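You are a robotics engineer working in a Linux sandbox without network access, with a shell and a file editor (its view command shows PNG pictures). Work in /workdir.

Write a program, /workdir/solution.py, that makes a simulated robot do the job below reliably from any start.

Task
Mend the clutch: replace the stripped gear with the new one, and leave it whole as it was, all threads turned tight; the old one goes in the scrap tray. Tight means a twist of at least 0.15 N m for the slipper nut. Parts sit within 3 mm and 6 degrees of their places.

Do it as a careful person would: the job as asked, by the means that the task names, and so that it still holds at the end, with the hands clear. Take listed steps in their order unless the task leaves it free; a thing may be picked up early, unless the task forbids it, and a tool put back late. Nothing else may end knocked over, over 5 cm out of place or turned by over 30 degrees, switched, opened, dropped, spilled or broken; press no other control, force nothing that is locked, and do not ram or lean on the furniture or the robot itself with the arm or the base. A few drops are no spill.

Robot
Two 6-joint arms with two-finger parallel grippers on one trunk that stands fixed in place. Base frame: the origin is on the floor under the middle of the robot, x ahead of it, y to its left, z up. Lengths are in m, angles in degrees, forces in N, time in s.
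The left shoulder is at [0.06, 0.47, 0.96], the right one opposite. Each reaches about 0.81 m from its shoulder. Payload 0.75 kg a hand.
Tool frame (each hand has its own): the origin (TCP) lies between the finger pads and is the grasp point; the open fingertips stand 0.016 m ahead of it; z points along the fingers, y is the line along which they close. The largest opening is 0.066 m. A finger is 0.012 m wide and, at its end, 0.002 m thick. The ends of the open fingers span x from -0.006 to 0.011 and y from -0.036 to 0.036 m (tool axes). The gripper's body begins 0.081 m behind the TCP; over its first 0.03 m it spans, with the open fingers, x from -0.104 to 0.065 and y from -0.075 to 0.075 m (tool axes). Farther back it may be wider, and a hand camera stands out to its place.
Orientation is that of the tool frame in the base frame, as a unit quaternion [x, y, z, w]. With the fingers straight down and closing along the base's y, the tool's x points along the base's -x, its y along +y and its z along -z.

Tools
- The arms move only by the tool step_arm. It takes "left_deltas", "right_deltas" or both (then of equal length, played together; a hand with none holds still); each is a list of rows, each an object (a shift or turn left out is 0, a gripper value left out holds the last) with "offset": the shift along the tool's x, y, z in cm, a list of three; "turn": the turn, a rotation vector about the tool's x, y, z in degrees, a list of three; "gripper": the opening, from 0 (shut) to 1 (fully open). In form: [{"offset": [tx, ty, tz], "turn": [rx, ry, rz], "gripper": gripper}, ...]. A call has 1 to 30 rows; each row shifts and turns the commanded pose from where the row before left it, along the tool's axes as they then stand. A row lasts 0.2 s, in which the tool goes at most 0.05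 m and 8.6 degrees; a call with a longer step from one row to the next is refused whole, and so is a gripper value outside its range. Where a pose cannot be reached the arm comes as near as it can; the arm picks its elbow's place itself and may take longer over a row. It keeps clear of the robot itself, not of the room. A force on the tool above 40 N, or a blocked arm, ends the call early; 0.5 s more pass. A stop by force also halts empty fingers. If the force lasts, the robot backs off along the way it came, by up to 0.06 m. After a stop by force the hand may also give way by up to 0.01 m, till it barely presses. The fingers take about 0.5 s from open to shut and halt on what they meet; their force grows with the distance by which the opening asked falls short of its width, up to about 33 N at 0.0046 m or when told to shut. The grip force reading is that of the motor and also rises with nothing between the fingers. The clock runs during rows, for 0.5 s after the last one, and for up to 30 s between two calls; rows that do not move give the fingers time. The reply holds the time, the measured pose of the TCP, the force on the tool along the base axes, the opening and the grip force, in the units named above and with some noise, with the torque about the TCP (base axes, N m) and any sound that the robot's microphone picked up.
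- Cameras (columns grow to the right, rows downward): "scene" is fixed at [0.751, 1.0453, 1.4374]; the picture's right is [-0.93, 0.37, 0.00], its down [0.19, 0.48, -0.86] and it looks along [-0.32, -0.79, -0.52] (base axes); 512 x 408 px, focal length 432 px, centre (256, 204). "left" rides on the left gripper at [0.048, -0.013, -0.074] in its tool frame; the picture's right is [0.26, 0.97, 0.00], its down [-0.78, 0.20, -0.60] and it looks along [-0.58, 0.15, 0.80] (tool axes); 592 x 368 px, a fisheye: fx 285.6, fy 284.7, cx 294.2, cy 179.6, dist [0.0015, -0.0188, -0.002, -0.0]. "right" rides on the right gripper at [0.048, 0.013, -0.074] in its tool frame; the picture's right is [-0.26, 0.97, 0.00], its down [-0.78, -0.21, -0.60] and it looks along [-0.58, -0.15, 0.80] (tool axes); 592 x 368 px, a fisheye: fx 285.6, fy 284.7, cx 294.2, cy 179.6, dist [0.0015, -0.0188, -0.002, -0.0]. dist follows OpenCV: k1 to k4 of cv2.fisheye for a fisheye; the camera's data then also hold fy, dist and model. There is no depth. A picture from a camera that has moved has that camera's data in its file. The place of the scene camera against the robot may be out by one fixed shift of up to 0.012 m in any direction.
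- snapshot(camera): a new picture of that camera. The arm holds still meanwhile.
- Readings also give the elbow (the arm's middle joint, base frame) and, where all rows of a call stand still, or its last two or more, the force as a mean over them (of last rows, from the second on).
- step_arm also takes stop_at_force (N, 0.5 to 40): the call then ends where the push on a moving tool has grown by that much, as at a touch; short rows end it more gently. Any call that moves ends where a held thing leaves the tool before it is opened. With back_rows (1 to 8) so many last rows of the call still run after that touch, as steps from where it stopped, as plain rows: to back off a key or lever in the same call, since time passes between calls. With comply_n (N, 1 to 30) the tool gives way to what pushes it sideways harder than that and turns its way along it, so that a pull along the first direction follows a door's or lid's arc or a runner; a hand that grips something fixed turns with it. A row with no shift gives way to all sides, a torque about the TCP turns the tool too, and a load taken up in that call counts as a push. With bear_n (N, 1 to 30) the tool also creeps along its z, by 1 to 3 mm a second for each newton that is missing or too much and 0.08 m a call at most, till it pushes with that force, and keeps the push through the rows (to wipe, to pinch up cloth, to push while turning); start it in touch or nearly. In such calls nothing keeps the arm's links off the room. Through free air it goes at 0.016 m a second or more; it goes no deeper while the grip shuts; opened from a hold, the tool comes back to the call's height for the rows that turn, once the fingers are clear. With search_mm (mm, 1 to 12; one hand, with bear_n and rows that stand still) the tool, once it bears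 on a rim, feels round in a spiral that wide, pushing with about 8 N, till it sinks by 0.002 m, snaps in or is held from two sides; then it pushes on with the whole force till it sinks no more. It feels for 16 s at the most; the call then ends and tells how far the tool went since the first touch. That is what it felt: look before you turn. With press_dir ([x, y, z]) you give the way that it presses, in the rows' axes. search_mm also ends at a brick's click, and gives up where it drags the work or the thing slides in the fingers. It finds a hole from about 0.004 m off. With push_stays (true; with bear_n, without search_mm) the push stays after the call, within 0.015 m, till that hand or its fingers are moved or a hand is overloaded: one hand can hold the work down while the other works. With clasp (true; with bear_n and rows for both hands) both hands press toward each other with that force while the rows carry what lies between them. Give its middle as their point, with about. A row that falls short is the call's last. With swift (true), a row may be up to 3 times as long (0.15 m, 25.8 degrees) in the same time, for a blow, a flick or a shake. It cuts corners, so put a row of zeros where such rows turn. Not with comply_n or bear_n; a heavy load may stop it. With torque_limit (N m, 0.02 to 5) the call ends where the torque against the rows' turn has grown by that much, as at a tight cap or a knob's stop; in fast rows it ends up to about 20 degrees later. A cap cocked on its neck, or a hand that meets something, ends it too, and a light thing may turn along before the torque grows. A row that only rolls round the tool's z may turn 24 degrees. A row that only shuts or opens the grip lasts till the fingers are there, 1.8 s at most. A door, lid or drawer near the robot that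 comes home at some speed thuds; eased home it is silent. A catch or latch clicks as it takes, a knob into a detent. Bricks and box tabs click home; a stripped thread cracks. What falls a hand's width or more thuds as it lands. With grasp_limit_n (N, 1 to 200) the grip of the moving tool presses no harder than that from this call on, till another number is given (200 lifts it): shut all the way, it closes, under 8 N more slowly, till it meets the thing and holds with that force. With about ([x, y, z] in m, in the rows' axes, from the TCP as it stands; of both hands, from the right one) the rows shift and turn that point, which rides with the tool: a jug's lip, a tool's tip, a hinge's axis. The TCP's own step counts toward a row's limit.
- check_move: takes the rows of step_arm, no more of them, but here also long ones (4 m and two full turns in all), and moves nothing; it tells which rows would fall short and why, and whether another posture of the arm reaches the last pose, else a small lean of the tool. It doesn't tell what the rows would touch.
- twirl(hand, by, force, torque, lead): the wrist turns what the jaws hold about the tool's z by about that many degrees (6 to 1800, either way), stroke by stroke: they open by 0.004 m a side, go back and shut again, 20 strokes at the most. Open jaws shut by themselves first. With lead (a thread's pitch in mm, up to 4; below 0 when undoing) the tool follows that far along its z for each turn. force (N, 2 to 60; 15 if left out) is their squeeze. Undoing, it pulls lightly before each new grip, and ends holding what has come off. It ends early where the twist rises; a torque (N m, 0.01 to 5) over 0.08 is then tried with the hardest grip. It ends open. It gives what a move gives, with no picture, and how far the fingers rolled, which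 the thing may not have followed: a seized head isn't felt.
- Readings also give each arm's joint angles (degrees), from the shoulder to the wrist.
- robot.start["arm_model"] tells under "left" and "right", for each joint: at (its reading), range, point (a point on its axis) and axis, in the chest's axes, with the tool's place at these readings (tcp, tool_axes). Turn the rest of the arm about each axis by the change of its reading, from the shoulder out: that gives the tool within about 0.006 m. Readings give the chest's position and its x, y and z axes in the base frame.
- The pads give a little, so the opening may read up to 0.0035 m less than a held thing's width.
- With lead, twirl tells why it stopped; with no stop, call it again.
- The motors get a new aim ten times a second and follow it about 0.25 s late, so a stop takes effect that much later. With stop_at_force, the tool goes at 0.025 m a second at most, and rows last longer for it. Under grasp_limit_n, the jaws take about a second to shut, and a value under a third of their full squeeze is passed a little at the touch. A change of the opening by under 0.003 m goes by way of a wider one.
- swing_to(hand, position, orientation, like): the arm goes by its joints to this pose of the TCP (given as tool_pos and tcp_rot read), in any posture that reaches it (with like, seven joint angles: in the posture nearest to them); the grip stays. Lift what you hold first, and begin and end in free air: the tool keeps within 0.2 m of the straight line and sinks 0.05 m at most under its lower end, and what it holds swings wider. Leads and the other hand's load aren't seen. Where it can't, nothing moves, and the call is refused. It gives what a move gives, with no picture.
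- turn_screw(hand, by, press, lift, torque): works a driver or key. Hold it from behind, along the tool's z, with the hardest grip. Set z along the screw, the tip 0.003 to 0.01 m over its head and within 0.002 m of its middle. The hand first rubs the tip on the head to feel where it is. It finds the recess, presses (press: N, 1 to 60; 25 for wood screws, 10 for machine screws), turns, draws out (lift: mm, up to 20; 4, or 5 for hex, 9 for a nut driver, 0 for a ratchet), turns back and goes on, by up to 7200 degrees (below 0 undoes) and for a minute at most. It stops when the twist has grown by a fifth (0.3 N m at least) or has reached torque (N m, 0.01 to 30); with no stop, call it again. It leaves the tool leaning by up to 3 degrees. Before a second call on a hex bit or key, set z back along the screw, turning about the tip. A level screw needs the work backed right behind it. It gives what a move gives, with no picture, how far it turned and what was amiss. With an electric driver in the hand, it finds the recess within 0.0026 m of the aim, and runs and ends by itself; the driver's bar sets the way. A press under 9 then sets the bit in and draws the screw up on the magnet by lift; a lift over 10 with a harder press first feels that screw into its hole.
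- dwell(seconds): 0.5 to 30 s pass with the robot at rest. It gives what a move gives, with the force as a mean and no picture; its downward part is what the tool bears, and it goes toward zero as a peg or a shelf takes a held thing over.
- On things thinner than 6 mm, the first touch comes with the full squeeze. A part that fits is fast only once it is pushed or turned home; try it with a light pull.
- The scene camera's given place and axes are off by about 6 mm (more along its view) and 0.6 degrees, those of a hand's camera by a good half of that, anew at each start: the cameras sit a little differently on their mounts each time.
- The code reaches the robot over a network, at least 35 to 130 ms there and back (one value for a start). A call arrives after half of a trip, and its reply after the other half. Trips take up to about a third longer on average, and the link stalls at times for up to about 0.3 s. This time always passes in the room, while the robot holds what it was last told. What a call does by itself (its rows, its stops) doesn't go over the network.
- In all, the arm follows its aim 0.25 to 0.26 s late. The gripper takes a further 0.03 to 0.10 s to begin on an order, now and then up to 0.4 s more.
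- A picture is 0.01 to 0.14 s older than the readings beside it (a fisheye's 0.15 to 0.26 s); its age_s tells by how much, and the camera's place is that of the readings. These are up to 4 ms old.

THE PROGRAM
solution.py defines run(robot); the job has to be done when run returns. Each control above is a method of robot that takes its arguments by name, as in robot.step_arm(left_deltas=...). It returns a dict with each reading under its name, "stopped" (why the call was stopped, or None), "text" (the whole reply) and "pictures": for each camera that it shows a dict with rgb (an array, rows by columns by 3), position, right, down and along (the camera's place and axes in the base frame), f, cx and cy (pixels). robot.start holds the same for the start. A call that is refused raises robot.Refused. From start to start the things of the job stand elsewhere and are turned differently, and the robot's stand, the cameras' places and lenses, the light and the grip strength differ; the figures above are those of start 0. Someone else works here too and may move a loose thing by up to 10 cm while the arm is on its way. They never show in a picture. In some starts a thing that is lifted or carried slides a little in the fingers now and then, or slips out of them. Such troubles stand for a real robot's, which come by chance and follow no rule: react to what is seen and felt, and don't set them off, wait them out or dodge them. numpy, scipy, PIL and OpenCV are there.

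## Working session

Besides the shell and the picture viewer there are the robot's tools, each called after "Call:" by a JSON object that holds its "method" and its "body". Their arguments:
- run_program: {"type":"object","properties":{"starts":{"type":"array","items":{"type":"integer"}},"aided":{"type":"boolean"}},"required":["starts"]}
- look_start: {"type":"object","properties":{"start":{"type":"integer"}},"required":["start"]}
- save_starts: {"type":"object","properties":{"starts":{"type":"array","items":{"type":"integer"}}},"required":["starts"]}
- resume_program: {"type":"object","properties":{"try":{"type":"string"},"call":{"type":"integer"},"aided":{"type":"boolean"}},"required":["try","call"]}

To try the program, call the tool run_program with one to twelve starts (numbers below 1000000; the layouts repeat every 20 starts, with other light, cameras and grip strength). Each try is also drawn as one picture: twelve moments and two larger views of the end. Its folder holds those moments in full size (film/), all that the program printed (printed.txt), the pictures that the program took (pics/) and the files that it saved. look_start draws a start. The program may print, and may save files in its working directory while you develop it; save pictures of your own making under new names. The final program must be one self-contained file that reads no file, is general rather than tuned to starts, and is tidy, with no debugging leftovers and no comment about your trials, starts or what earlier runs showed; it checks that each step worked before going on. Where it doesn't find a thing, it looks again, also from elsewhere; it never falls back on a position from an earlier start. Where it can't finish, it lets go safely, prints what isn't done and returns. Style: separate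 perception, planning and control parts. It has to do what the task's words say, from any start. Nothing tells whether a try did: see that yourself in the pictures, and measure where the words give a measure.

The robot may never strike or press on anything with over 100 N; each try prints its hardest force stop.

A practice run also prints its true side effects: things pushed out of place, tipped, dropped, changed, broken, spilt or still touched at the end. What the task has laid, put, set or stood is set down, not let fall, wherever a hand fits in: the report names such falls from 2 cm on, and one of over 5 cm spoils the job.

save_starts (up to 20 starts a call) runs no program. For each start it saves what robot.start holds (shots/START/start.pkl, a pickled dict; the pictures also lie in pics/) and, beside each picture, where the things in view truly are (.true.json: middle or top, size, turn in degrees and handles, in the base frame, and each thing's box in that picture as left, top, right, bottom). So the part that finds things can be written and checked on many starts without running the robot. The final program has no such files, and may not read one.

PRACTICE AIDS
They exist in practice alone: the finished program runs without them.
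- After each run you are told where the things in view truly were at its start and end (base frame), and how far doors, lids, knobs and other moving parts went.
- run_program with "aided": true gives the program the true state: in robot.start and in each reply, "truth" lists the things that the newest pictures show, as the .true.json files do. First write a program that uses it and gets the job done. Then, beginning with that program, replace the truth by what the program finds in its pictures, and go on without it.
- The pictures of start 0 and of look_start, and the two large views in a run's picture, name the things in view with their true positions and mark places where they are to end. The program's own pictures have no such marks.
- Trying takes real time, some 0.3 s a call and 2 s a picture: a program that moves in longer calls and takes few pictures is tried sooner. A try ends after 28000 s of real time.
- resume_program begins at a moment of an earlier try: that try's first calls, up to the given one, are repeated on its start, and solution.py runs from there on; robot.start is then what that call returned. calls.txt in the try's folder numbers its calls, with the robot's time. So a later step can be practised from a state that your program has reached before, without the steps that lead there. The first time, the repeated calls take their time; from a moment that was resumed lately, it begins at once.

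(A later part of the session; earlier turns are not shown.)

```bash
cd /workdir && wc -l src/*.py && cat src/d_planning.py
```

```text
  213 src/a_geometry.py
   80 src/b_model.py
  458 src/c_perception.py
  278 src/d_planning.py
  185 src/e_control.py
  456 src/f_task.py
   88 src/z_dev.py
 1758 total


# ======================================================================
# Planning
# ======================================================================

SHAFT, BENCH, TRAY = "on the shaft", "on the bench", "in the scrap tray"
HOVER = 35.0            # height over a grasp from which the hand takes its last look
TRAVEL_HEIGHT = 155.0   # tool height at which what it holds clears the shaft
LOOKOUT_HEIGHT = 300.0  # tool height at which the hand clears all that stands on the bench
LEANS = (0, 10, 20, 30)
RIGHTING_LEAN = 45      # a toppled part is taken leaning back, and set down leaning forward by this much
WORK_RADIUS = 240.0     # how far from the shaft parts are set down
SECOND_LEG = 50.0       # cost of setting a part down on its way, as against the hand's room in mm
SECOND_ARM = 25.0

Hold = namedtuple("Hold", "linkage lean")
Hold.__doc__ = "Which arm carries a part, and how far its hand leans."
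Leg = namedtuple("Leg", "hold place")
Leg.__doc__ = "A hold, and the place where it sets the part down (None: on the shaft)."


def jaw_opening(part):
    return min(part.width + 12, WIDEST)


def is_toppled(stance):
    return tilt(stance) > 10


def grasp_pose(part, place, yaw, lean=0.0):
    """Tool pose for a part that stands at a place."""
    height = part.grip_height + 4 * np.sin(np.radians(abs(lean)))
    return shift(*place) @ shift(z=height) @ downward(yaw, lean) @ shift(*-FINGERTIP)


def viewpoint(linkage, target, distance, spin=0.0, lean=0.0, slant=0.0):
    """A tool pose from which the camera has the target in front of the fingers."""
    sight = linkage.mount[:3, 3] + distance * unit(linkage.mount[:3, 2] + (0, 0, 0.5))
    for lean in range(int(lean), 41, 5):
        tool = (shift(*target) @ downward(bearing(linkage.outward(target)), lean)
                @ turn(x=slant) @ turn(z=-spin) @ shift(*-sight))
        tool[2, 3] = max(tool[2, 3], TRAVEL_HEIGHT)
        if linkage.stretch(tool) < 0.97:
            break
    return linkage.drawn_in(tool)


def resting_pose(linkage):
    """High up before the arm's own shoulder, clear of the work."""
    shoulder = -linkage.outward(np.zeros(2))
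    yaw = -30 * np.sign(shoulder[1])
    return shift(*shoulder, LOOKOUT_HEIGHT + 20) @ turn(z=yaw) @ shift(x=230) @ downward()


def signed_distance(region, speck):
    """Distance in cells to a region's border, positive inside; holes up to `speck` cells are ignored."""
    region = cv2.morphologyEx(np.uint8(region), cv2.MORPH_CLOSE,
                              cv2.getStructuringElement(cv2.MORPH_ELLIPSE, (speck, speck)))
    return cv2.distanceTransform(region, cv2.DIST_L2, 5) - cv2.distanceTransform(1 - region, cv2.DIST_L2, 5)


def lack(wanted, values):
    return np.maximum(wanted - values, 0)


class Bench:
    """What is known to lie where, and the choices that follow from it."""

    CELL, HALF = 5.0, 500.0

    def __init__(self, gearbox, worker, helper):
        self.gearbox, self.tray = gearbox, None
        self.stack = [OLD_GEAR, *CLAMPING_PARTS]
        self.loose = {}         # the stance of each part that is off the shaft
        self.mistaken = []      # parts and places that a closer look did not bear out
        self.tried = []         # spots at which the held part could not be set down
        self.worker = worker
        self.holds = [Hold(linkage, lean) for linkage in (worker, helper) for lean in LEANS]
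        self.upright_hold = self.holds[0]
        self.cells = grid(self.HALF, self.CELL) + (*gearbox[:2, 3], 0)
        self.votes = np.zeros(self.cells.shape[:2])
        self.room = self.headroom = np.zeros(self.votes.shape, np.float32)

    def shaft(self, height=0.0):
        return carry(self.gearbox, (0, 0, height))

    def shaft_yaw(self):
        """The upright hand's yaw at the shaft: its fingers close across the line to the pinion."""
        yaw = heading(self.gearbox) - 10
        spin = wrapped(yaw - bearing(self.worker.outward(self.shaft())))
        return yaw if abs(spin) < 120 else yaw + 180

    def above_shaft(self, height):
        """Tool pose with the fingertips at a height over the shaft's tip."""
        return shift(*self.shaft(SHAFT_TOP + height)) @ downward(self.shaft_yaw()) @ shift(*-FINGERTIP)

    def in_tray(self, points, margin=0.0):
        if self.tray is None:
            return np.zeros(np.shape(points)[:-1], bool)
        return np.abs(carry(inverse(self.tray), points)[..., :2]).max(axis=-1) < TRAY_HALF + margin

    def on_base(self, points, margin=0.0):
        local = carry(inverse(self.gearbox), points)[..., :2]
        return np.all((local > BASE_CORNERS[0, :2] - margin) & (local < BASE_CORNERS[2, :2] + margin), axis=-1)

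    def floor(self, place):
        """Height of what a part at this place rests on."""
        point = np.array([*place[:2], 0])
        return TRAY_FLOOR if self.in_tray(point) else BASE_CORNERS[0, 2] if self.on_base(point) else 0.0

    def has(self, part, goal):
        """Whether a part is at its goal."""
        if part not in self.loose:
            return goal == SHAFT and part in self.stack
        stance = self.loose[part]
        return not is_toppled(stance) and goal == (TRAY if self.in_tray(stance[:3, 3], 8 - TRAY_HALF) else BENCH)

    def is_vacant(self, part, place):
        """Whether a part can be at a place: in no other thing, and not where it was seen by mistake."""
        taken = [(carry(self.gearbox, disc[:3]), disc[3]) for disc in GEARBOX_DISCS]
        taken += [(stance[:3, 3], max(part.radius, other.radius)) for other, stance in self.loose.items() if other != part]
        taken += [(spot, part.radius + 5) for other, spot in self.mistaken if other == part]
        in_rim = part.radius < 10 and self.in_tray(place, 3) and not self.in_tray(place, -7)
        return (not in_rim and self.on_map(self.headroom, place) > -15
                and all(length((place - middle)[:2]) > radius for middle, radius in taken))

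    def map_wood(self, view):
        """Add the bare wood that a view shows.

        `room` is the distance from all that is not bench.  `headroom` leaves the front edge out
        of account: it is the distance from the other things on the bench, which may be tall.
        """
        steep = length(self.cells[..., :2] - view.eye[:2, 3]) < 2 * view.eye[2, 3]
        seen = steep & view.sees(self.cells, discs=self.blinds())
        self.votes += seen * (view.at(view.likeness("wood"), self.cells) - 0.35)
        for part, stance in self.loose.items():
            self.votes[length(self.cells - stance[:3, 3]) < part.radius + 10] = 0.2
        free = (self.votes > 0) | self.on_base(self.cells, 15) | self.in_tray(self.cells, 15)
        front = np.percentile(self.cells[free][:, 0], 10)
        self.room = self.CELL * signed_distance(free, 7)
        self.headroom = self.CELL * signed_distance(free | (self.cells[..., 0] < front), 17)

    def on_map(self, chart, points):
        return View.pick(chart, (points[..., :2] - self.cells[0, 0, :2]) / self.CELL)

    def obstacles(self, but):
        """The things of the job as upright cylinders (x, y, top, radius)."""
        def placed(pose, points, radii):
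            return np.column_stack([carry(pose, points), np.broadcast_to(radii, len(points))])

        found = [placed(self.gearbox, GEARBOX_DISCS[:, :3], GEARBOX_DISCS[:, 3]),
                 placed(self.gearbox, polygon_edges(BASE_CORNERS, 12)[0], 2.0),
                 placed(self.gearbox, [(0, 0, SHAFT_TOP)], RETAINER.radius)]
        if but not in self.stack:
            found.append(placed(self.gearbox, [(0, 0, PLATE.seat)], OLD_GEAR.radius))
        if self.tray is not None:
            found.append(placed(self.tray, polygon_edges(TRAY_CORNERS * (0.96, 0.96, 1), 10)[0], 2.0))
        found += [placed(shift(*stance[:3, 3]), [(0, 0, part.height)], part.radius)
                  for part, stance in self.loose.items() if part != but]
        return np.vstack(found)

    def blinds(self):
        """Level discs that cover what the gearbox and its stack hide from a camera."""
        discs = [disc for part in self.stack for disc in part_discs(part, shift(z=part.seat), 2.0)]
        discs = np.array([*discs, *GEARBOX_DISCS])
        return np.column_stack([carry(self.gearbox, discs[:, :3]), discs[:, 3]])

    def lookout(self, linkage, target, spin=0.0):
        """The closest view of a target that keeps the hand off the other things on the bench."""
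        tool = viewpoint(linkage, target, 260, spin)
        if self.on_map(self.headroom, tool[:3, 3]) > length(HAND_BODY[:, :2]).max():
            return tool
        return viewpoint(linkage, target, 1.4 * LOOKOUT_HEIGHT, spin)

    def grasps(self, part, places, hold, yaws=np.arange(-180, 180, 12)):
        """For each place, the cost of the roomiest grasp of a part there, and the hand's yaw."""
        obstacles, linkage = self.obstacles(part), hold.linkage
        finger = np.vstack([FINGER_OUTLINE, polygon_edges(FINGER_OUTLINE, 1, closed=False)[0], FINGER_ROOT])
        finger = finger + (0, jaw_opening(part) / 2, 0)
        hand = np.vstack([finger, finger * (1, -1, 1), HAND_BODY, WRIST])
        costs = np.full((len(yaws), len(places)), np.inf)
        for row, yaw in zip(costs, yaws):
            tool = grasp_pose(part, np.zeros(3), yaw, hold.lean)
            spin = np.abs(wrapped(yaw - bearing(linkage.outward(places).T)))
            stretch = linkage.stretch(shift(z=HOVER) @ tool, places)
            able = (spin < (70 if hold.lean else 165)) & (stretch < 0.97) & (stretch > min(0.02 * hold.lean, 0.55))
            if not able.any():
                continue
            points = places[able, None] + carry(tool, hand)
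            gaps = np.full(points.shape[:2], np.inf)
            for x, y, top, radius in obstacles:
                beside = np.hypot(points[..., 0] - x, points[..., 1] - y) - radius
                gaps = np.minimum(gaps, np.maximum(beside, points[..., 2] - top))
            gaps = (gaps - 0.05 * (FINGERTIP[2] - hand[:, 2])).min(axis=1)
            crowding = np.maximum(lack(20 + 0.25 * np.minimum(points[..., 2], 100), self.on_map(self.headroom, points)),
                                  4 * lack(8, self.on_map(self.room, points)) * (points[..., 2] < 45)).max(axis=1)
            cost = 3 * lack(8, gaps) + crowding * (1 + crowding / 15) + 0.04 * spin[able] + 0.3 * abs(hold.lean)
            row[able] = np.where(gaps > 1, cost, np.inf)
        return costs.min(axis=0), yaws[costs.argmin(axis=0)]

    def grasp(self, part, place, hold):
        """The roomiest tool pose for a part at a place."""
        (cost,), (yaw,) = self.grasps(part, place[None], hold)
        if np.isinf(cost):
            raise Mishap(f"the hand has no room round the {part.name}")
        return grasp_pose(part, place, yaw, hold.lean)

    def pick(self, part, goal):
        """How to take a loose part: the hold with which it is to be carried, the tool's pose and its own."""
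        stance = self.loose[part]
        place = stance[:3, 3]
        if not is_toppled(stance):
            hold = self.next_leg(part, goal).hold
            tool = self.grasp(part, place, hold)
            return hold, tool, shift(*place) @ turn(z=heading(tool) + 180)
        tip, either_way = tilt(stance), len(part.discs) == 1
        yaws = bearing(stance[:, 2]) + np.arange(0, 360, 12 if tip > 170 else 180 if either_way or tip < 45 else 360)
        options = []
        for hold in self.holds + [Hold(linkage, -lean) for linkage, lean in self.holds if lean and tip > 45]:
            (cost,), (yaw,) = self.grasps(part, place[None], hold, yaws)
            options.append((cost + 2 * hold.lean + SECOND_LEG * (hold.linkage is not self.worker), yaw, hold))
        cost, yaw, hold = min(options, key=lambda option: option[0])
        if np.isinf(cost):
            raise Mishap(f"no hand has a way to take the toppled {part.name}")
        pose = part.pose(shift(*place) @ turn(z=yaw) @ turn(y=tip) if tip > 45 else stance)
        ahead = (carry(pose, (0, 0, part.discs[0][2] / 2)) - place)[2] * np.tan(np.radians(hold.lean))
        tool = shift(*(0.7 * ahead * turn(z=yaw)[:3, 0])) @ grasp_pose(part, place, yaw, hold.lean)
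        return Hold(hold.linkage, RIGHTING_LEAN if tip > 45 else hold.lean), tool, pose

    def leeway(self, part, spots):
        """How much room a part has at each spot, beyond what it and the fingers need."""
        obstacles = self.obstacles(part)
        gaps = (length(spots[..., None, :2] - obstacles[:, :2]) - obstacles[:, 3]).min(axis=-1)
        leeway = np.minimum(gaps, self.on_map(self.room, spots) - 5) - part.radius - 12
        return np.where(self.in_tray(spots) | self.on_base(spots), -np.inf, leeway)

    def next_leg(self, part, goal, held_by=None):
        """The first leg of the cheapest way to take a part to its goal."""
        def costs_at(places):
            return np.array([self.grasps(part, places, hold)[0] for hold in holds])

        def only(one):
            return np.array([[0 if hold == one else np.inf] for hold in holds])

        holds = self.holds + [held_by] * (held_by is not None)
        helping = np.array([[hold.linkage is not self.worker] for hold in holds])
        if held_by:
            taking = only(held_by)
        elif part in self.stack:
            taking = only(self.upright_hold) if goal == BENCH else np.where(
                helping, np.inf, costs_at(self.shaft(part.seat)[None]))
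        else:
            taking = costs_at(self.loose[part][None, :3, 3]) + SECOND_ARM * helping
        place = carry(self.tray, (0, 0, TRAY_FLOOR)) if goal == TRAY else None
        putting = costs_at(place[None]) + SECOND_ARM * helping if goal == TRAY else only(self.upright_hold)
        direct = taking + putting + (np.inf if goal == BENCH else 0)
        if direct.min() < taking.min() + putting.min() + SECOND_LEG:
            return Leg(holds[direct.argmin()], place)

        spots = self.cells[::3, ::3][self.room[::3, ::3] > 0]
        spots = spots[(self.leeway(part, spots) > 5) & (length(spots - self.shaft()) < WORK_RADIUS)]
        for tried in self.tried:
            spots = spots[length(spots - tried) > 40]
        stopping = costs_at(spots)
        onward = (stopping + putting).min(axis=0)
        last_shoulder = length(holds[putting.argmin()].linkage.outward(spots))
        onward = np.where(np.isinf(onward), putting.min() + 3 * SECOND_LEG + 0.5 * last_shoulder, onward)
        bother = 0.5 * lack(20, self.leeway(part, spots)) + 0.03 * length(spots - self.shaft())
        if goal == BENCH:
            bother += 0.1 * lack(250, length(spots - self.tray[:3, 3]))
        total = taking + stopping + onward + bother + SECOND_LEG
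        if np.isinf(min(total.min(initial=np.inf), direct.min())):
            raise Mishap(f"no hand has a way to put the {part.name} {goal}")
        if direct.min() <= total.min(initial=np.inf):
            return Leg(holds[direct.argmin()], place)
        hold, spot = np.unravel_index(total.argmin(), total.shape)
        return Leg(holds[hold], spots[spot])
```

```bash
cd /workdir && cat src/f_task.py
```

```text
# ======================================================================
# The job
# ======================================================================

STROKE = 316.0          # the turn of the wrist between two grips on the nut
THREAD_PITCH = 1.0
THREAD_LENGTH = 5.8     # how far the nut rises till it is free
TIGHT = 0.25            # N m beyond the wrist's own friction; the job asks for 0.15
TRIES = 4
LOOKOUTS = ((360, 59, 30), (420, 66, 30), (280, 40, 20), (440, 45, 30))     # reach, swing, yaw
CALIBRATION_VIEWS = (   # distance, spin, lean, slant
    (220, 0, 10, 0), (200, -50, 0, 12), (190, -110, 0, 0), (200, 0, -12, 0),
    (200, 60, 0, -12), (190, 130, 0, 0), (230, 90, 15, 0), (230, -80, 15, 0), (190, 30, 0, 0))


def resting_height(part):
    """Where a part's underside comes to rest when it is merely slid on the shaft."""
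    return part.seat + THREAD_LENGTH * (part == NUT)


class Mechanic:
    """Takes the clutch apart and rebuilds it, checking each step by sight or touch."""

    def __init__(self, robot):
        self.arms = {side: Arm(robot, side) for side in ("left", "right")}
        self.arm = self.worker = self.arms["left"]
        self.lookouts = cycle(LOOKOUTS)
        self.bench = None
        self.strays = set()     # parts that went missing, and may lie any way up
        self.hold = None        # how the held part was taken
        self.in_hand = None     # its pose in the tool frame

    # ---------------------------------------------------------- getting one's bearings

    def spot_gearbox(self):
        """Look over the bench with either hand till the gearbox shows."""
        for reach, swing, yaw in islice(self.lookouts, len(LOOKOUTS)):
            for arm in self.arms.values():
                shoulder = -arm.linkage.outward(np.zeros(2))
                inward = -np.sign(shoulder[1])
                self.take_turn(arm)
                arm.travel(shift(*shoulder, LOOKOUT_HEIGHT) @ turn(z=inward * swing) @ shift(x=reach)
                           @ downward(inward * (yaw - swing)), WIDEST)
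                gearbox = find_gearbox(arm.view(), [OLD_GEAR, *CLAMPING_PARTS], UNCALIBRATED_SPREAD)
                if gearbox is not None:
                    return gearbox
        raise Mishap("the gearbox is nowhere to be seen")

    def take_turn(self, arm):
        """Send the other arm to rest, so that this one has the bench to itself."""
        for other in self.arms.values():
            if other is not arm:
                other.rest()
        self.arm = arm

    def calibrate(self, arm, gearbox, stack):
        """View the gearbox from several sides, and correct the arm so that it stands at the given pose."""
        boxes, fingers, target = [], [], carry(gearbox, (10, 0, 45))
        for count, (distance, *angles) in enumerate(CALIBRATION_VIEWS):
            arm.travel(viewpoint(arm.linkage, target, distance, *angles), WIDEST)
            view = arm.view()
            fingers += [fit for fit in [fit_fingers(view)] if fit.support > 0.8]
            found = find_gearbox(view, stack, UNCALIBRATED_SPREAD, like=gearbox)
            if found is not None:
                fit = fit_gearbox(view, found, 3 * np.array(UNCALIBRATED_SPREAD), stack, reaches=(3,))
                if fit.support > SURE:
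                    boxes.append(fit)
                    target = carry(fit.pose, (10, 0, 45))
            if len(boxes) >= 6 and fingers or count > 0 and not boxes:
                break
        while len(boxes) >= 3 and fingers:
            offsets, mount, seen, disagreement = calibrate(arm.linkage, boxes, fingers)
            if disagreement.max() < 10:
                gearbox = levelled(seen) if arm is self.worker else gearbox
                arm.linkage.correct(offsets, mount, gearbox @ inverse(seen))
                for fit in boxes:
                    fit.view.place()
                return gearbox, [fit.view for fit in boxes]
            boxes.pop(disagreement.argmax())
        raise Mishap(f"the {arm.side} camera's views of the gearbox do not agree")

    def survey(self):
        for arm in self.arms.values():
            arm.rise(LOOKOUT_HEIGHT)
        gearbox = self.spot_gearbox()
        self.worker, helper = sorted(self.arms.values(), key=lambda arm: length(arm.linkage.outward(gearbox[:, 3])))
        self.take_turn(self.worker)
        gearbox, views = self.calibrate(self.worker, gearbox, [OLD_GEAR, *CLAMPING_PARTS])
        bench = self.bench = Bench(gearbox, self.worker.linkage, helper.linkage)
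        for view in views:
            self.take_stock(view)
        self.search(lambda view: bench.tray is not None, bench.shaft(), "the scrap tray", least=3)
        self.locate(NEW_GEAR, bench.loose.get(NEW_GEAR, gearbox)[:3, 3])

    def use(self, linkage):
        """Give the work to an arm, calibrating it first if need be."""
        arm = self.arms[linkage.side]
        self.take_turn(arm)
        if not linkage.calibrated:
            self.calibrate(arm, self.bench.gearbox, self.bench.stack)
        return arm

    # ---------------------------------------------------------- keeping track

    def look(self):
        """Take a view; a held part is measured in it, and then left out of it."""
        view, part = self.arm.view(), self.arm.held
        if part:
            fit = fit_held(view, part, self.in_hand)
            view.held = fit
            view.hide(carry(fit.pose, part.rims(2.0)))
        return view

    def take_stock(self, view):
        """Bring the places of the tray and of the loose parts up to date."""
        bench = self.bench
        tray = find_tray(view)
        if tray is not None:
            bench.tray = tray
        for part in (OLD_GEAR, NEW_GEAR, *CLAMPING_PARTS):
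            if part in bench.loose:
                self.sight(view, part, bench.loose[part], 12)
            elif part not in bench.stack and part != self.arm.held:
                self.sight(view, part, view.eye, 280)
        bench.map_wood(view)

    def sight(self, view, part, near, radius):
        """Look for a loose part within a radius of a pose; True if it is seen."""
        bench = self.bench
        for stance in find_part(view, part, near[:2, 3], radius, bench.floor, bench.blinds(), part in self.strays):
            if bench.is_vacant(part, stance[:3, 3]):
                bench.loose[part] = stance
                return True
        return False

    def search(self, found, around, name, least=1):
        """Look at a place, then all round it, till a view shows what is sought."""
        arm = self.arm
        outward = bearing(arm.linkage.outward(around))
        ring = [(0, 0), (150, -30), (130, 110), (150, 40), (250, -30), (120, -110), (120, 180), (250, 10)]
        for count, (radius, angle) in enumerate(ring, 1):
            target = carry(shift(*around[:2]) @ turn(z=outward + angle), (radius, 0, 0))
            arm.travel(self.bench.lookout(arm.linkage, target, np.clip(angle, -50, 50)), None if arm.held else WIDEST)
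            view = self.look()
            self.take_stock(view)
            if count >= least and found(view):
                return
        self.bench.mistaken.clear()
        raise Mishap(f"{name} is nowhere to be seen")

    def confirm(self, part):
        """Look at a loose part from where the hand is; True if it is about where it was."""
        bench = self.bench
        if not self.sight(self.look(), part, bench.loose[part], 25):
            bench.mistaken.append((part, bench.loose.pop(part)[:3, 3]))
        return part in bench.loose

    def locate(self, part, around):
        """Search for a loose part, and believe a find only when it shows from above as well."""
        def found(_):
            if part not in bench.loose:
                return False
            first = bench.loose[part][:3, 3]
            self.arm.travel(bench.lookout(self.arm.linkage, first, 25))
            return self.confirm(part) and length(bench.loose[part][:3, 3] - first) < 10

        bench = self.bench
        self.search(found, around, f"the {part.name}")

    def recover(self, part):
        """Find a part that has left its place or the hand: on the shaft, or round about the hand."""
        bench, around = self.bench, self.arm.tool[:3, 3]
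        if length((around - bench.shaft())[:2]) < 30 and self.is_on_shaft(self.over_shaft(WIDEST), part):
            bench.stack.append(part)
        else:
            self.strays.add(part)
            self.locate(part, around)

    def track_gearbox(self, view):
        """Measure the gearbox anew; True if it still stands about where it stood."""
        bench = self.bench
        stack = [part for part in bench.stack if part != NUT]
        hiding = part_discs(NUT, shift(z=NUT.seat + 3), 3.0) if NUT in bench.stack else ()
        fit = fit_gearbox(view, levelled(bench.gearbox), TRACKING_SPREAD, stack, hiding)
        if fit.support > SURE:
            bench.gearbox = fit.pose
        return fit.support > SURE

    def refind_gearbox(self):
        def found(view):
            gearbox = find_gearbox(view, bench.stack, STANDING_SPREAD, like=bench.gearbox)
            if gearbox is not None:
                bench.gearbox = gearbox
            return gearbox is not None

        bench = self.bench
        self.search(found, bench.shaft(), "the gearbox")

    def over_shaft(self, opening=None):
        """Bring the working hand over the shaft, measure the gearbox and return the view."""
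        arm = self.use(self.worker.linkage)
        for back, height in ((10, 16), (25, 25), (0, 40)):
            arm.travel(self.bench.above_shaft(height) @ shift(x=back), opening)
            view = self.look()
            if self.track_gearbox(view):
                return view
            self.refind_gearbox()
        raise Mishap("the gearbox cannot be measured from above")

    def is_on_shaft(self, view, part):
        return fit_on_shaft(view, part, self.bench.shaft(resting_height(part))).support > SURE

    def nut_height(self, view):
        """How far above its seat the nut is seen."""
        seat = self.bench.shaft(NUT.seat)
        fit = max((fit_on_shaft(view, NUT, seat + (0, 0, rise), 1.5) for rise in (0, 3, 6)), key=lambda fit: fit.support)
        if fit.support < SURE:
            raise Mishap("the nut is not seen on the shaft")
        return fit.pose[2, 3] - seat[2]

    # ---------------------------------------------------------- taking and putting

    def seize(self, part, hold, tool, pose):
        """Close on a part that has a pose, and note how it lies in the hand."""
        arm = self.arm
        arm.settle(tool, 0.6, min(0.3 * part.discs[0][2], 1.2))
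        arm.grip(part)
        self.hold, self.in_hand = hold, inverse(arm.tool) @ pose
        self.in_hand[1, 3] = 0

    def take_from_shaft(self, part, goal):
        bench = self.bench
        if not self.is_on_shaft(self.over_shaft(jaw_opening(part)), part):
            raise Mishap(f"the {part.name} is not seen on the shaft")
        arm, hold, place = self.arm, bench.next_leg(part, goal).hold, bench.shaft(resting_height(part))
        tool = bench.grasp(part, place, hold) if hold.lean else grasp_pose(part, place, bench.shaft_yaw())
        clear = shift(z=SHAFT_TOP + 12 - place[2]) @ tool
        arm.move(clear)
        arm.move(shift(z=part.discs[0][2]) @ tool, 8.0)
        self.seize(part, hold, tool, shift(*place) @ turn(z=heading(tool) + 180))
        if not arm.lift(clear):
            arm.feel(tool, beyond=0.0)
            raise Mishap(f"the {part.name} does not slide off the shaft")
        bench.stack.remove(part)

    def take_from_bench(self, part, goal):
        """Pick up a loose part, with a last look from close by."""
        bench = self.bench
        for _ in range(TRIES):
            hold, planned, _ = bench.pick(part, goal)
            arm = self.use(hold.linkage)
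            arm.travel(shift(z=HOVER) @ planned, jaw_opening(part))
            if not self.confirm(part):
                self.locate(part, planned[:3, 3])
                continue
            again, tool, pose = bench.pick(part, goal)
            if again.linkage is arm.linkage and length((tool - planned)[:3, 3]) < 8:
                break
        else:
            raise Mishap(f"the {part.name} is not found in one place twice")
        if length(arm.error(tool)[3:]) > 5:
            arm.travel(shift(z=HOVER) @ tool)
        arm.move(shift(z=carry(pose, part.rims())[:, 2].max() - bench.loose[part][2, 3] + 2) @ tool, 8.0)
        arm.settle(shift(z=4) @ tool, 1.0)
        level = arm.feel(shift(z=-part.grip_height) @ tool)
        if abs(level) > 5:
            raise Mishap(f"the fingers touched {level:.0f} mm from the height of the bench")
        self.seize(part, again, shift(z=level) @ tool, shift(z=level) @ pose)
        del bench.loose[part]
        arm.glide(shift(z=HOVER) @ tool, 8.0)

    def set_down(self, part, goal):
        """Set the held part down on the bench or in the tray, after a look at the spot."""
        arm, bench = self.arm, self.bench
        for _ in range(TRIES):
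            tray, spot = bench.tray, bench.next_leg(part, goal, self.hold).place
            for_tray, tool = bench.in_tray(spot), bench.grasp(part, spot, self.hold)
            bench.tried.append(spot)
            arm.travel(arm.linkage.drawn_in(shift(z=TRAVEL_HEIGHT - tool[2, 3]) @ tool))
            view = self.look()
            self.take_stock(view)
            for other in [] if for_tray else list(bench.loose):
                self.sight(view, other, shift(*spot), other.radius + part.radius + 12)
            if for_tray and bench.tray is tray:
                self.search(lambda view, before=tray: bench.tray is not before, spot, "the scrap tray")
            moved = for_tray * (bench.tray[:2, 3] - spot[:2])
            if length(moved) < 8 if for_tray else bench.leeway(part, spot) > 0:
                break
        else:
            raise Mishap(f"no spot stays free for the {part.name}")
        spot = spot + (*moved, 0)
        tool = shift(*(spot - part.stance(tool @ self.in_hand)[:3, 3])) @ tool
        arm.travel(shift(z=HOVER) @ tool)
        arm.move(shift(z=8) @ tool, 6.0)
        arm.settle(shift(z=6) @ tool, 1.0)
        level = arm.feel(tool, beyond=14.0, aside=1.2)
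        if abs(level) > 10:
            raise Mishap(f"the {part.name} touched down {level:.0f} mm from the height expected")
        arm.open(min(jaw_opening(part), part.width + 9))
        bench.loose[part] = shift(*spot)
        bench.mistaken, bench.tried = [], []
        arm.move(shift(z=HOVER) @ tool, 8.0, pause=2)
        if self.hold.lean == RIGHTING_LEAN:
            arm.travel(bench.lookout(arm.linkage, spot), WIDEST)
        if not self.confirm(part):
            raise Mishap(f"the {part.name} is not seen where it was set down")
        if not is_toppled(bench.loose[part]):
            self.strays.discard(part)

    def put_on_shaft(self, part):
        """Slide the held part down the shaft till it rests on its seat."""
        arm, bench = self.arm, self.bench
        for _ in range(2):
            view = self.over_shaft()
            if view.held.support < 0.55 or tilt(view.held.pose) > 5:
                raise Mishap(f"the {part.name} does not lie in the fingers as it was taken")
            tip = shift(*bench.shaft(SHAFT_TOP)) @ turn(z=heading(view.held.pose)) @ inverse(view.held.pose) @ view.tool
            arm.move(shift(z=5) @ tip, 6.0)
            arm.settle(shift(z=3) @ tip, 0.6)
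            entered = arm.feel(shift(z=-4) @ tip, beyond=2.0, step=1.0, aside=0.6) < 2
            if entered and arm.feel(shift(z=resting_height(part) - SHAFT_TOP) @ tip) < 3:
                break
            arm.lift(shift(z=14) @ tip)
        else:
            raise Mishap(f"the {part.name} stops above its seat")
        arm.open(jaw_opening(part))
        arm.move(shift(z=10) @ tip, 8.0)
        if not self.is_on_shaft(self.over_shaft(), part):
            raise Mishap(f"the {part.name} is not seen on its seat")
        bench.stack.append(part)

    def bring(self, part, goal, all_the_way=True):
        """Take a part to its goal, or to where one hold can finish the way, by way of the bench if need be."""
        bench = self.bench
        if part not in bench.stack and part not in bench.loose:
            self.recover(part)
        for _ in range(2 * TRIES):
            if bench.has(part, goal) or not all_the_way and bench.next_leg(part, goal).place is None:
                return
            if part in bench.stack:
                self.take_from_shaft(part, goal)
            else:
                self.take_from_bench(part, goal)
            if goal == SHAFT and self.hold == bench.upright_hold:
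                self.put_on_shaft(part)
            else:
                self.set_down(part, goal)
        raise Mishap(f"the {part.name} does not get {goal}")

    # ---------------------------------------------------------- the nut

    def wind_up(self, sense):
        """Turn the open hand back for a stroke (sense 1 tightens); returns the nut's height over its seat."""
        arm = self.arm
        arm.open(jaw_opening(NUT))
        spin = wrapped(heading(arm.tool) + 180 - bearing(arm.linkage.outward(self.bench.shaft())))
        arm.roll(spin - sense * STROKE / 2)
        arm.wait(1)
        view = self.look()
        if not self.track_gearbox(view):
            raise Mishap("the gearbox is not seen where it stood")
        return self.nut_height(view)

    def grip_nut(self, height, force):
        """Grip the nut with the wrist's axis on the shaft's."""
        arm = self.arm
        place = self.bench.shaft(NUT.seat + np.clip(height, 0, THREAD_LENGTH) + 1.5 + FINGERTIP[2])
        tool = shift(*place) @ downward(heading(arm.tool) + 180)
        if arm.tool[2, 3] > tool[2, 3] + NUT.height:
            arm.move(shift(z=NUT.height + 2) @ tool, 8.0)
        arm.settle(tool)
        arm.grip(NUT, force)

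    def unscrew(self):
        self.over_shaft(jaw_opening(NUT))
        seen_free = 0
        for _ in range(16):
            height = self.wind_up(-1)
            seen_free += height > THREAD_LENGTH - 0.7
            if seen_free == 2:
                return
            self.grip_nut(height, FIRM if height < 1.5 else GENTLE)
            self.arm.roll(-STROKE, -THREAD_PITCH)
        raise Mishap("the nut does not rise off its thread")

    def turn_home(self, idle):
        """Make a stroke in small steps; True once the nut resists with the full twist."""
        arm, twists, left = self.arm, [0.0, 0.0], STROKE
        while left > 0:
            step = min(12 if twists[-1] < 0.06 else 3, left)
            arm.roll(step, step / 360 * THREAD_PITCH)
            left -= step
            twists.append(arm.torque - idle)
            if np.mean(twists[-3:]) > TIGHT:
                return True
        return False

    def tighten(self):
        self.over_shaft(jaw_opening(NUT))
        arm = self.arm
        idle = arm.idle_torque()
        for _ in range(16):
            height = self.wind_up(1)
            self.grip_nut(height, FIRM if height < 2 else GENTLE)
            if height >= 2:
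                arm.roll(STROKE, 2 * THREAD_PITCH)
            elif self.turn_home(idle):
                arm.open(jaw_opening(NUT))
                return
        raise Mishap("the nut does not come tight on its seat")

    # ---------------------------------------------------------- the whole

    def empty_hand(self):
        """Let go of what a failed step has left in the hand, without dropping it."""
        arm, part = self.arm, self.arm.held
        if part:
            arm.wait()
            if part in self.bench.stack or arm.has_lost():
                arm.open(jaw_opening(part))
            else:
                self.set_down(part, BENCH)

    def steps(self):
        yield "find the gearbox, the new gear and the scrap tray", self.survey
        yield "lay the new gear ready", partial(self.bring, NEW_GEAR, SHAFT, all_the_way=False)
        yield "unscrew the slipper nut", self.unscrew
        moves = [(part, BENCH) for part in reversed(CLAMPING_PARTS)]
        moves += [(OLD_GEAR, TRAY)] + [(part, SHAFT) for part in (NEW_GEAR, *CLAMPING_PARTS)]
        for part, goal in moves:
            yield f"put the {part.name} {goal}", partial(self.bring, part, goal)
        yield "tighten the slipper nut", self.tighten

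    def attempt(self, step):
        """Carry out a step, anew after each mishap; True if it worked."""
        for _ in range(2 * TRIES):
            try:
                self.empty_hand()
                step()
                return True
            except Mishap as mishap:
                print(f"Setback: {mishap}.")
        return False

    def mend(self):
        steps = list(self.steps())
        while steps and self.attempt(steps[0][1]):
            steps.pop(0)
        self.attempt(self.arm.rest)
        print(f"Not done: {'; '.join(name for name, _ in steps)}." if steps else "The clutch is mended.")


def run(robot):
    Mechanic(robot).mend()
```

```bash
cd /workdir && cat src/e_control.py src/z_dev.py
```

```text
# ======================================================================
# Control
# ======================================================================

GENTLE, FIRM = 25, 200  # limits of the grip force; FIRM is all that the hand has
TOUCH, PRESS = 7, 18    # upward forces: one that friction seldom feigns, and one that it never does


class Arm:
    """Moves one soft-jointed arm to true poses in the bench frame."""

    def __init__(self, robot, side):
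        self.robot, self.side = robot, side
        self.linkage = Linkage(robot.start, side)
        self.bias = np.zeros(6)                                 # how far each joint rests off its aim
        self.slack = np.array([0.3, 0.6, 0.5, 0.25, 0.2, 0.3])  # how far friction makes it trail
        self.held = None
        self.note(robot.start)
        self.command = self.linkage.chain(self.joints)[0]

    @property
    def tool(self):
        return self.linkage.tool(self.joints)

    def note(self, reply):
        self.joints = self.linkage.read(reply)
        self.opening = 1000 * reply[self.side + "_opening"]
        self.push = reply[self.side + "_ft_force"][2]
        self.torque = reply[self.side + "_wrist_torque"][2]

    def error(self, goal):
        """The shift and turn that the fingertips lack of a tool pose."""
        return self.linkage.gap(goal @ shift(*FINGERTIP), self.tool @ shift(*FINGERTIP))

    def has_lost(self):
        """Whether the fingers no longer stand at the width of the part that they took."""
        return self.held is not None and abs(self.opening - self.held.width) > 3

    def play(self, steps, opening=None, **options):
        """Send tool-frame steps as rows; returns why the robot stopped, if it did."""
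        rows = [{"offset": (step[:3] / 10).tolist(), "turn": step[3:].tolist()} for step in steps]
        if opening is not None:
            rows[0]["gripper"] = float(opening / WIDEST)
        stopped = None
        for first in range(0, len(rows), 30):
            try:
                reply = self.robot.step_arm(**{self.side + "_deltas": rows[first:first + 30]}, **options)
            except self.robot.Refused as refusal:
                raise Mishap(f"a move was refused: {refusal}") from refusal
            self.note(reply)
            stopped = reply["stopped"]
            if stopped:
                self.command = self.linkage.chain(self.joints)[0]
                break
            for step in steps[first:first + 30]:
                self.command = self.command @ twist(step)
        return stopped

    def glide(self, goal, pace=35.0, pause=0, extra=0.0, opening=None):
        """Go straight to a pose, aiming each joint beyond it by its friction."""
        target = self.linkage.joints_for(goal, self.joints)
        travel = target - self.joints
        first = self.joints + self.bias
        last = target + self.bias + extra + np.clip(2 * travel, -self.slack, self.slack)
        start, end = self.command[:3, 3], self.linkage.chain(last)[0][:3, 3]
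        askew = untwist(inverse(self.linkage.chain(first)[0]) @ self.command)[3:]
        count = int(length(end - start) / pace) + 1
        for _ in range(4):
            poses = [shift(*(start + share * (end - start)))
                     @ attitude(self.linkage.chain(first + share * (last - first))[0]) @ turn(*((1 - share) * askew))
                     for share in np.linspace(0, 1, count + 1)]
            steps = [untwist(inverse(a) @ b) for a, b in zip(poses, poses[1:])]
            turning = max(length(step[3:]) for step in steps)
            if turning < 8:
                break
            count = int(count * turning / 8) + 1
        stopped = self.play(steps + [np.zeros(6)] * pause, opening)
        if self.has_lost():
            raise Mishap(f"the {self.held.name} has left the fingers")
        if stopped:
            raise Mishap(f"the {self.side} arm stopped: {stopped}")
        return travel, target - self.joints

    def move(self, goal, pace=35.0, pause=0, opening=None):
        """Glide through free air, and learn the joints' friction from where they stop."""
        travel, short = self.glide(goal, pace, pause, opening=opening)
        lesson = 0.2 * np.clip(short, -1, 1) * (np.abs(travel) > 1)
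        self.bias = self.bias + lesson
        self.slack = np.clip(self.slack + 0.5 * lesson * np.sign(travel), 0.1, 1.2)

    def settle(self, goal, across=0.4, along=2.0):
        """Nudge the tool till it stands at a pose, within so much across and along the vertical."""
        extra = np.zeros(6)
        for attempt in range(20):
            gap = self.error(goal)
            if max(length(gap[:2]) / across, abs(gap[2]) / along, length(gap[3:]) / 2) < 1 + attempt / 12:
                return
            if self.push > PRESS:
                self.glide(shift(z=5) @ self.tool, 5.0)
                break
            extra = 0.9 * extra + 0.3 * self.glide(goal, 5.0, extra=extra)[1]
        raise Mishap(f"the {self.side} hand stays {length(gap[:3]):.1f} mm off its goal")

    def rise(self, height):
        """Go straight up to a tool height, and draw in where the arm is too short for that."""
        for level, pace in ((min(height, self.tool[2, 3] + HOVER), 10.0), (height, 35.0)):
            if level > self.tool[2, 3] + 3:
                self.move(self.linkage.drawn_in(shift(z=level - self.tool[2, 3]) @ self.tool), pace)

    def travel(self, goal, opening=None):
        """Go to a pose; unless it is near at hand, rise first, cross over and come down on it."""
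        gap = self.linkage.gap(goal, self.tool)
        if length(gap[:2]) > 15 or length(gap[3:]) > 20:
            height = max(TRAVEL_HEIGHT, goal[2, 3] - 25, self.tool[2, 3] - 25)
            self.rise(height)
            if goal[2, 3] < height - 3:
                self.move(self.linkage.drawn_in(shift(z=height - goal[2, 3]) @ goal), opening=opening)
        self.move(goal, 25.0, pause=2, opening=opening)

    def rest(self):
        pose = resting_pose(self.linkage)
        if length(self.tool[:3, 3] - pose[:3, 3]) > 50:
            self.travel(pose)

    def feel(self, goal, beyond=10.0, step=2.5, aside=np.inf):
        """Go down to a pose, and beyond, till something resists; returns how far short of it.

        The hand waits for its trailing joints whenever it strays more than `aside` from the line.
        """
        short, extra = self.tool[2, 3] - goal[2, 3], np.zeros(6)
        for aim in np.arange(short - step, -beyond - step, -step):
            for _ in range(6):
                trail = self.glide(shift(z=aim) @ goal, 3.0, extra=extra)[1]
                if length(self.error(goal)[:2]) < aside or self.push > TOUCH:
                    break
                extra = 0.7 * extra + 0.2 * np.clip(trail, -0.5, 0.5)
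            before, short = short, self.tool[2, 3] - goal[2, 3]
            lagging = short - aim > (4 if self.push > TOUCH else 8)
            if lagging and before - short < 0.3 * step or self.push > PRESS and short - aim > 2:
                self.glide(shift(z=short) @ goal, 5.0)
                break
        return short

    def lift(self, goal):
        """Go up to a pose in short steps; False if something holds the hand back."""
        for aim in np.arange(self.tool[2, 3] + 5, goal[2, 3] + 5, 5):
            before = self.tool[2, 3]
            self.glide(shift(z=aim - goal[2, 3]) @ goal, 3.0)
            if aim - self.tool[2, 3] > 12 and self.tool[2, 3] - before < 1.5:
                return False
        return True

    def roll(self, angle, sink=0.0):
        """Roll about the tool's z, clockwise as seen from above."""
        count = int(abs(angle) / 22) + 1
        self.play([np.array([0, 0, sink, 0, 0, angle]) / count] * count)

    def idle_torque(self):
        """What the wrist's torque reads while the empty hand rolls clockwise."""
        readings = []
        for _ in range(8):
            self.roll(6)
            readings.append(self.torque)
        return np.median(readings)

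    def wait(self, rows=3, opening=None, **options):
        self.play([np.zeros(6)] * rows, opening, **options)

    def open(self, opening):
        self.held = None
        self.wait(3, opening)

    def grip(self, part, force=GENTLE):
        self.wait(4, 0.0, grasp_limit_n=force)
        if abs(self.opening - part.width) > 2.5:
            found = self.opening
            self.open(max(jaw_opening(part), min(found + 8, WIDEST)))
            raise Mishap(f"the fingers closed to {found:.0f} mm, which is not the {part.name}'s width")
        self.held = part

    def view(self):
        picture = self.robot.snapshot(camera=self.side)["pictures"][self.side]
        return View(picture, self.linkage, self.joints, self.opening)


# ---- development wrapper: traces calls and saves the views
import pickle as _pk, time as _time, traceback as _tb
np.set_printoptions(precision=2, suppress=True, linewidth=200)
_S = dict(n=0, t=0, truth=[], views=[], calls=[], depth=0, where=[])
_T = open('trace.txt', 'w')
_print = print
def _log(*a): _print('%4d %6.1f' % (_S['n'], _S['t']), ' ' * _S['depth'], *a, file=_T, flush=True)
def print(*a): _log('PRINT', *a); _print(_S['n'], *a)
def _f(x):
    if isinstance(x, Part): return x.name
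    if isinstance(x, Hold): return '%s/%d' % (x.linkage.side, x.lean)
    if isinstance(x, Fit): return 'Fit(%s %.2f)' % (untwist(x.pose), x.support)
    if isinstance(x, View): return 'v%d' % x.index
    if isinstance(x, (Arm, Linkage)): return x.side
    if isinstance(x, np.ndarray): return str(x[:3, 3] if x.shape == (4, 4) else x)
    if isinstance(x, (float, np.floating)): return '%.2f' % x
    if isinstance(x, (tuple, list)): return '(' + ','.join(map(_f, x[:4])) + ')'
    return str(x) if isinstance(x, (str, int, bool, np.bool_, type(None))) else ''
def _wrap(owner, name, enter=False, more=None):
    fn = owner[name] if isinstance(owner, dict) else owner.__dict__.get(name)
    if fn is None or isinstance(fn, staticmethod): return
    def w(*a, **k):
        n = _S['n']
        if enter: _log('>', name, *map(_f, a))
        _S['depth'] += 1; _S['where'].append(name)
        try: r = fn(*a, **k)
        finally: _S['depth'] -= 1; _S['where'].pop()
        if not enter or more: _log(name, *map(_f, a[:4]), '->', _f(r), '[%d]' % (_S['n'] - n), more(*a) if more else '')
        return r
    if isinstance(owner, dict): owner[name] = w
    else: setattr(owner, name, w)
for _n in 'survey calibrate search refind_gearbox take_from_shaft take_from_bench set_down put_on_shaft bring unscrew tighten locate recover inspect'.split(): _wrap(Mechanic, _n, True)
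_wrap(Mechanic, 'nut_height'); _wrap(Arm, 'idle_torque'); _wrap(Mechanic, 'is_on_shaft', more=lambda m, v, p: '%s %s' % (v.debug[2], untwist(inverse(m.bench.gearbox) @ v.debug[1])[:3]))
_wrap(Mechanic, 'track_gearbox', more=lambda m, v: '%s %s' % (untwist(m.bench.gearbox), m.bench.shaft(113)))
_held = fit_held
def fit_held(v, p, ih):
    f = _held(v, p, ih); _log('held v%d' % v.index, untwist(inverse(v.tool @ ih) @ f.pose)[:5], '%.2f o=%.1f' % (f.support, v.opening)); return f
_wrap(Mechanic, 'seize', more=lambda m, *a: '%s o=%.1f' % (untwist(m.in_hand @ turn(y=180)), m.arm.opening))
_wrap(Mechanic, 'take_stock', more=lambda m, *a: 'tray %s ' % _f(m.bench.tray) + ' '.join('%s(%d,%d%s)' % (p.colour[:3], q[0, 3], q[1, 3], ' t%d' % tilt(q) if tilt(q) > 5 else '') for p, q in m.bench.loose.items()))
_wrap(Mechanic, 'confirm', more=lambda m, p, *a: _f(m.bench.loose.get(p)) + (' t%d a%d' % (tilt(m.bench.loose[p]), bearing(m.bench.loose[p][:, 2])) if p in m.bench.loose and tilt(m.bench.loose[p]) > 5 else ''))
_wrap(Arm, 'settle', more=lambda a, g, *r: a.linkage.gap(a.tool, g))
_wrap(Arm, 'feel', more=lambda a, g, *r: a.linkage.gap(a.tool, g))
_wrap(Arm, 'roll', more=lambda a, *r: 'T=%.2f o=%.1f q6=%.1f %s' % (a.torque, a.opening, a.joints[5], _f(a.tool)))
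_cal = calibrate
def calibrate(K, b, f):
    r = _cal(K, b, f); _log('cal', r[0], untwist(inverse(K.given_mount) @ r[1])[:3], untwist(r[2]), r[3], len(f)); return r
_view = Arm.view
def _v(a):
    v = _view(a); v.index = len(_S['views']); K = a.linkage; m = _S['m']; b = m.bench
    pic = dict(_S['pic']); pic['rgb'] = cv2.imencode('.png', pic['rgb'])[1]
    _S['views'].append(dict(pic=pic, side=a.side, joints=v.joints, opening=v.opening, cal=(K.offsets, K.mount, K.base), truth=_S['truth'], n=_S['n'], where='/'.join(_S['where']),
        held=a.held and a.held.name, in_hand=m.in_hand, gearbox=b and b.gearbox, tray=b and b.tray, stack=b and [p.name for p in b.stack], loose=b and {p.name: q for p, q in b.loose.items()}))
    for t in [t for t in _S['truth'] or [] if t.get('tilt') is not None]:
        key = (tuple(t.get('centre', t.get('top', ()))), t.get('tilt')); old = _S.setdefault('seen', {}).get(t['name'])
        if old and (np.abs(np.subtract(old[0], key[0])).max() > 0.0015 or abs((old[1] or 0) - (key[1] or 0)) > 1):
            _log('   TRUTH v%d' % v.index, t['name'], np.array(key[0]) * 1000 - (0, 0, 850), 'tilt', key[1]); old = None
        if not old: _S['seen'][t['name']] = key
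    return v
Arm.view = _v
_glide = Arm.glide
def _g(a, goal, *r, **k):
    q0 = a.joints
    try: return _glide(a, goal, *r, **k)
    finally: _S['calls'].append(dict(n=_S['n'], side=a.side, where='/'.join(_S['where']), goal=goal, tool=a.tool, q0=q0, q=a.joints, cmd=a.command, bias=a.bias, slack=a.slack, F=_S['last'][a.side + '_ft_force'], o=a.opening))
Arm.glide = _g
class _Robot:
    def __init__(s, r): s.r = r; s.start = r.start; s.Refused = r.Refused
    def __getattr__(s, name):
        def call(**k):
            r = getattr(s.r, name)(**k); _S['n'] += 1; _S['t'] = r.get('time_s', _S['t'])
            if name == 'snapshot': _S['pic'] = r['pictures'][k['camera']]; _S['truth'] = r.get('truth')
            else: _S['last'] = r
            snd = {k: v for k, v in r.items() if 'sound' in k or 'heard' in k}
            if r.get('stopped') or snd: _log('STOP', r.get('stopped'), snd)
            return r
        return call
def run(robot):
    t0 = _time.time(); _S['last'] = robot.start
    try:
        m = _S['m'] = Mechanic(_Robot(robot))
        globals().get('_experiment', Mechanic.mend)(m)
    except Exception:
        _log(_tb.format_exc()); _print(_tb.format_exc()[-600:])
    finally:
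        _log('END real %.0f cpu %.0f views %d' % (_time.time() - t0, _time.process_time(), len(_S['views'])))
        _pk.dump(dict(start=dict(robot.start), views=_S['views'], calls=_S['calls'], cal={s: (a.linkage.offsets, a.linkage.mount, a.linkage.base) for s, a in _S['m'].arms.items()}), open('log.pkl', 'wb'))
```

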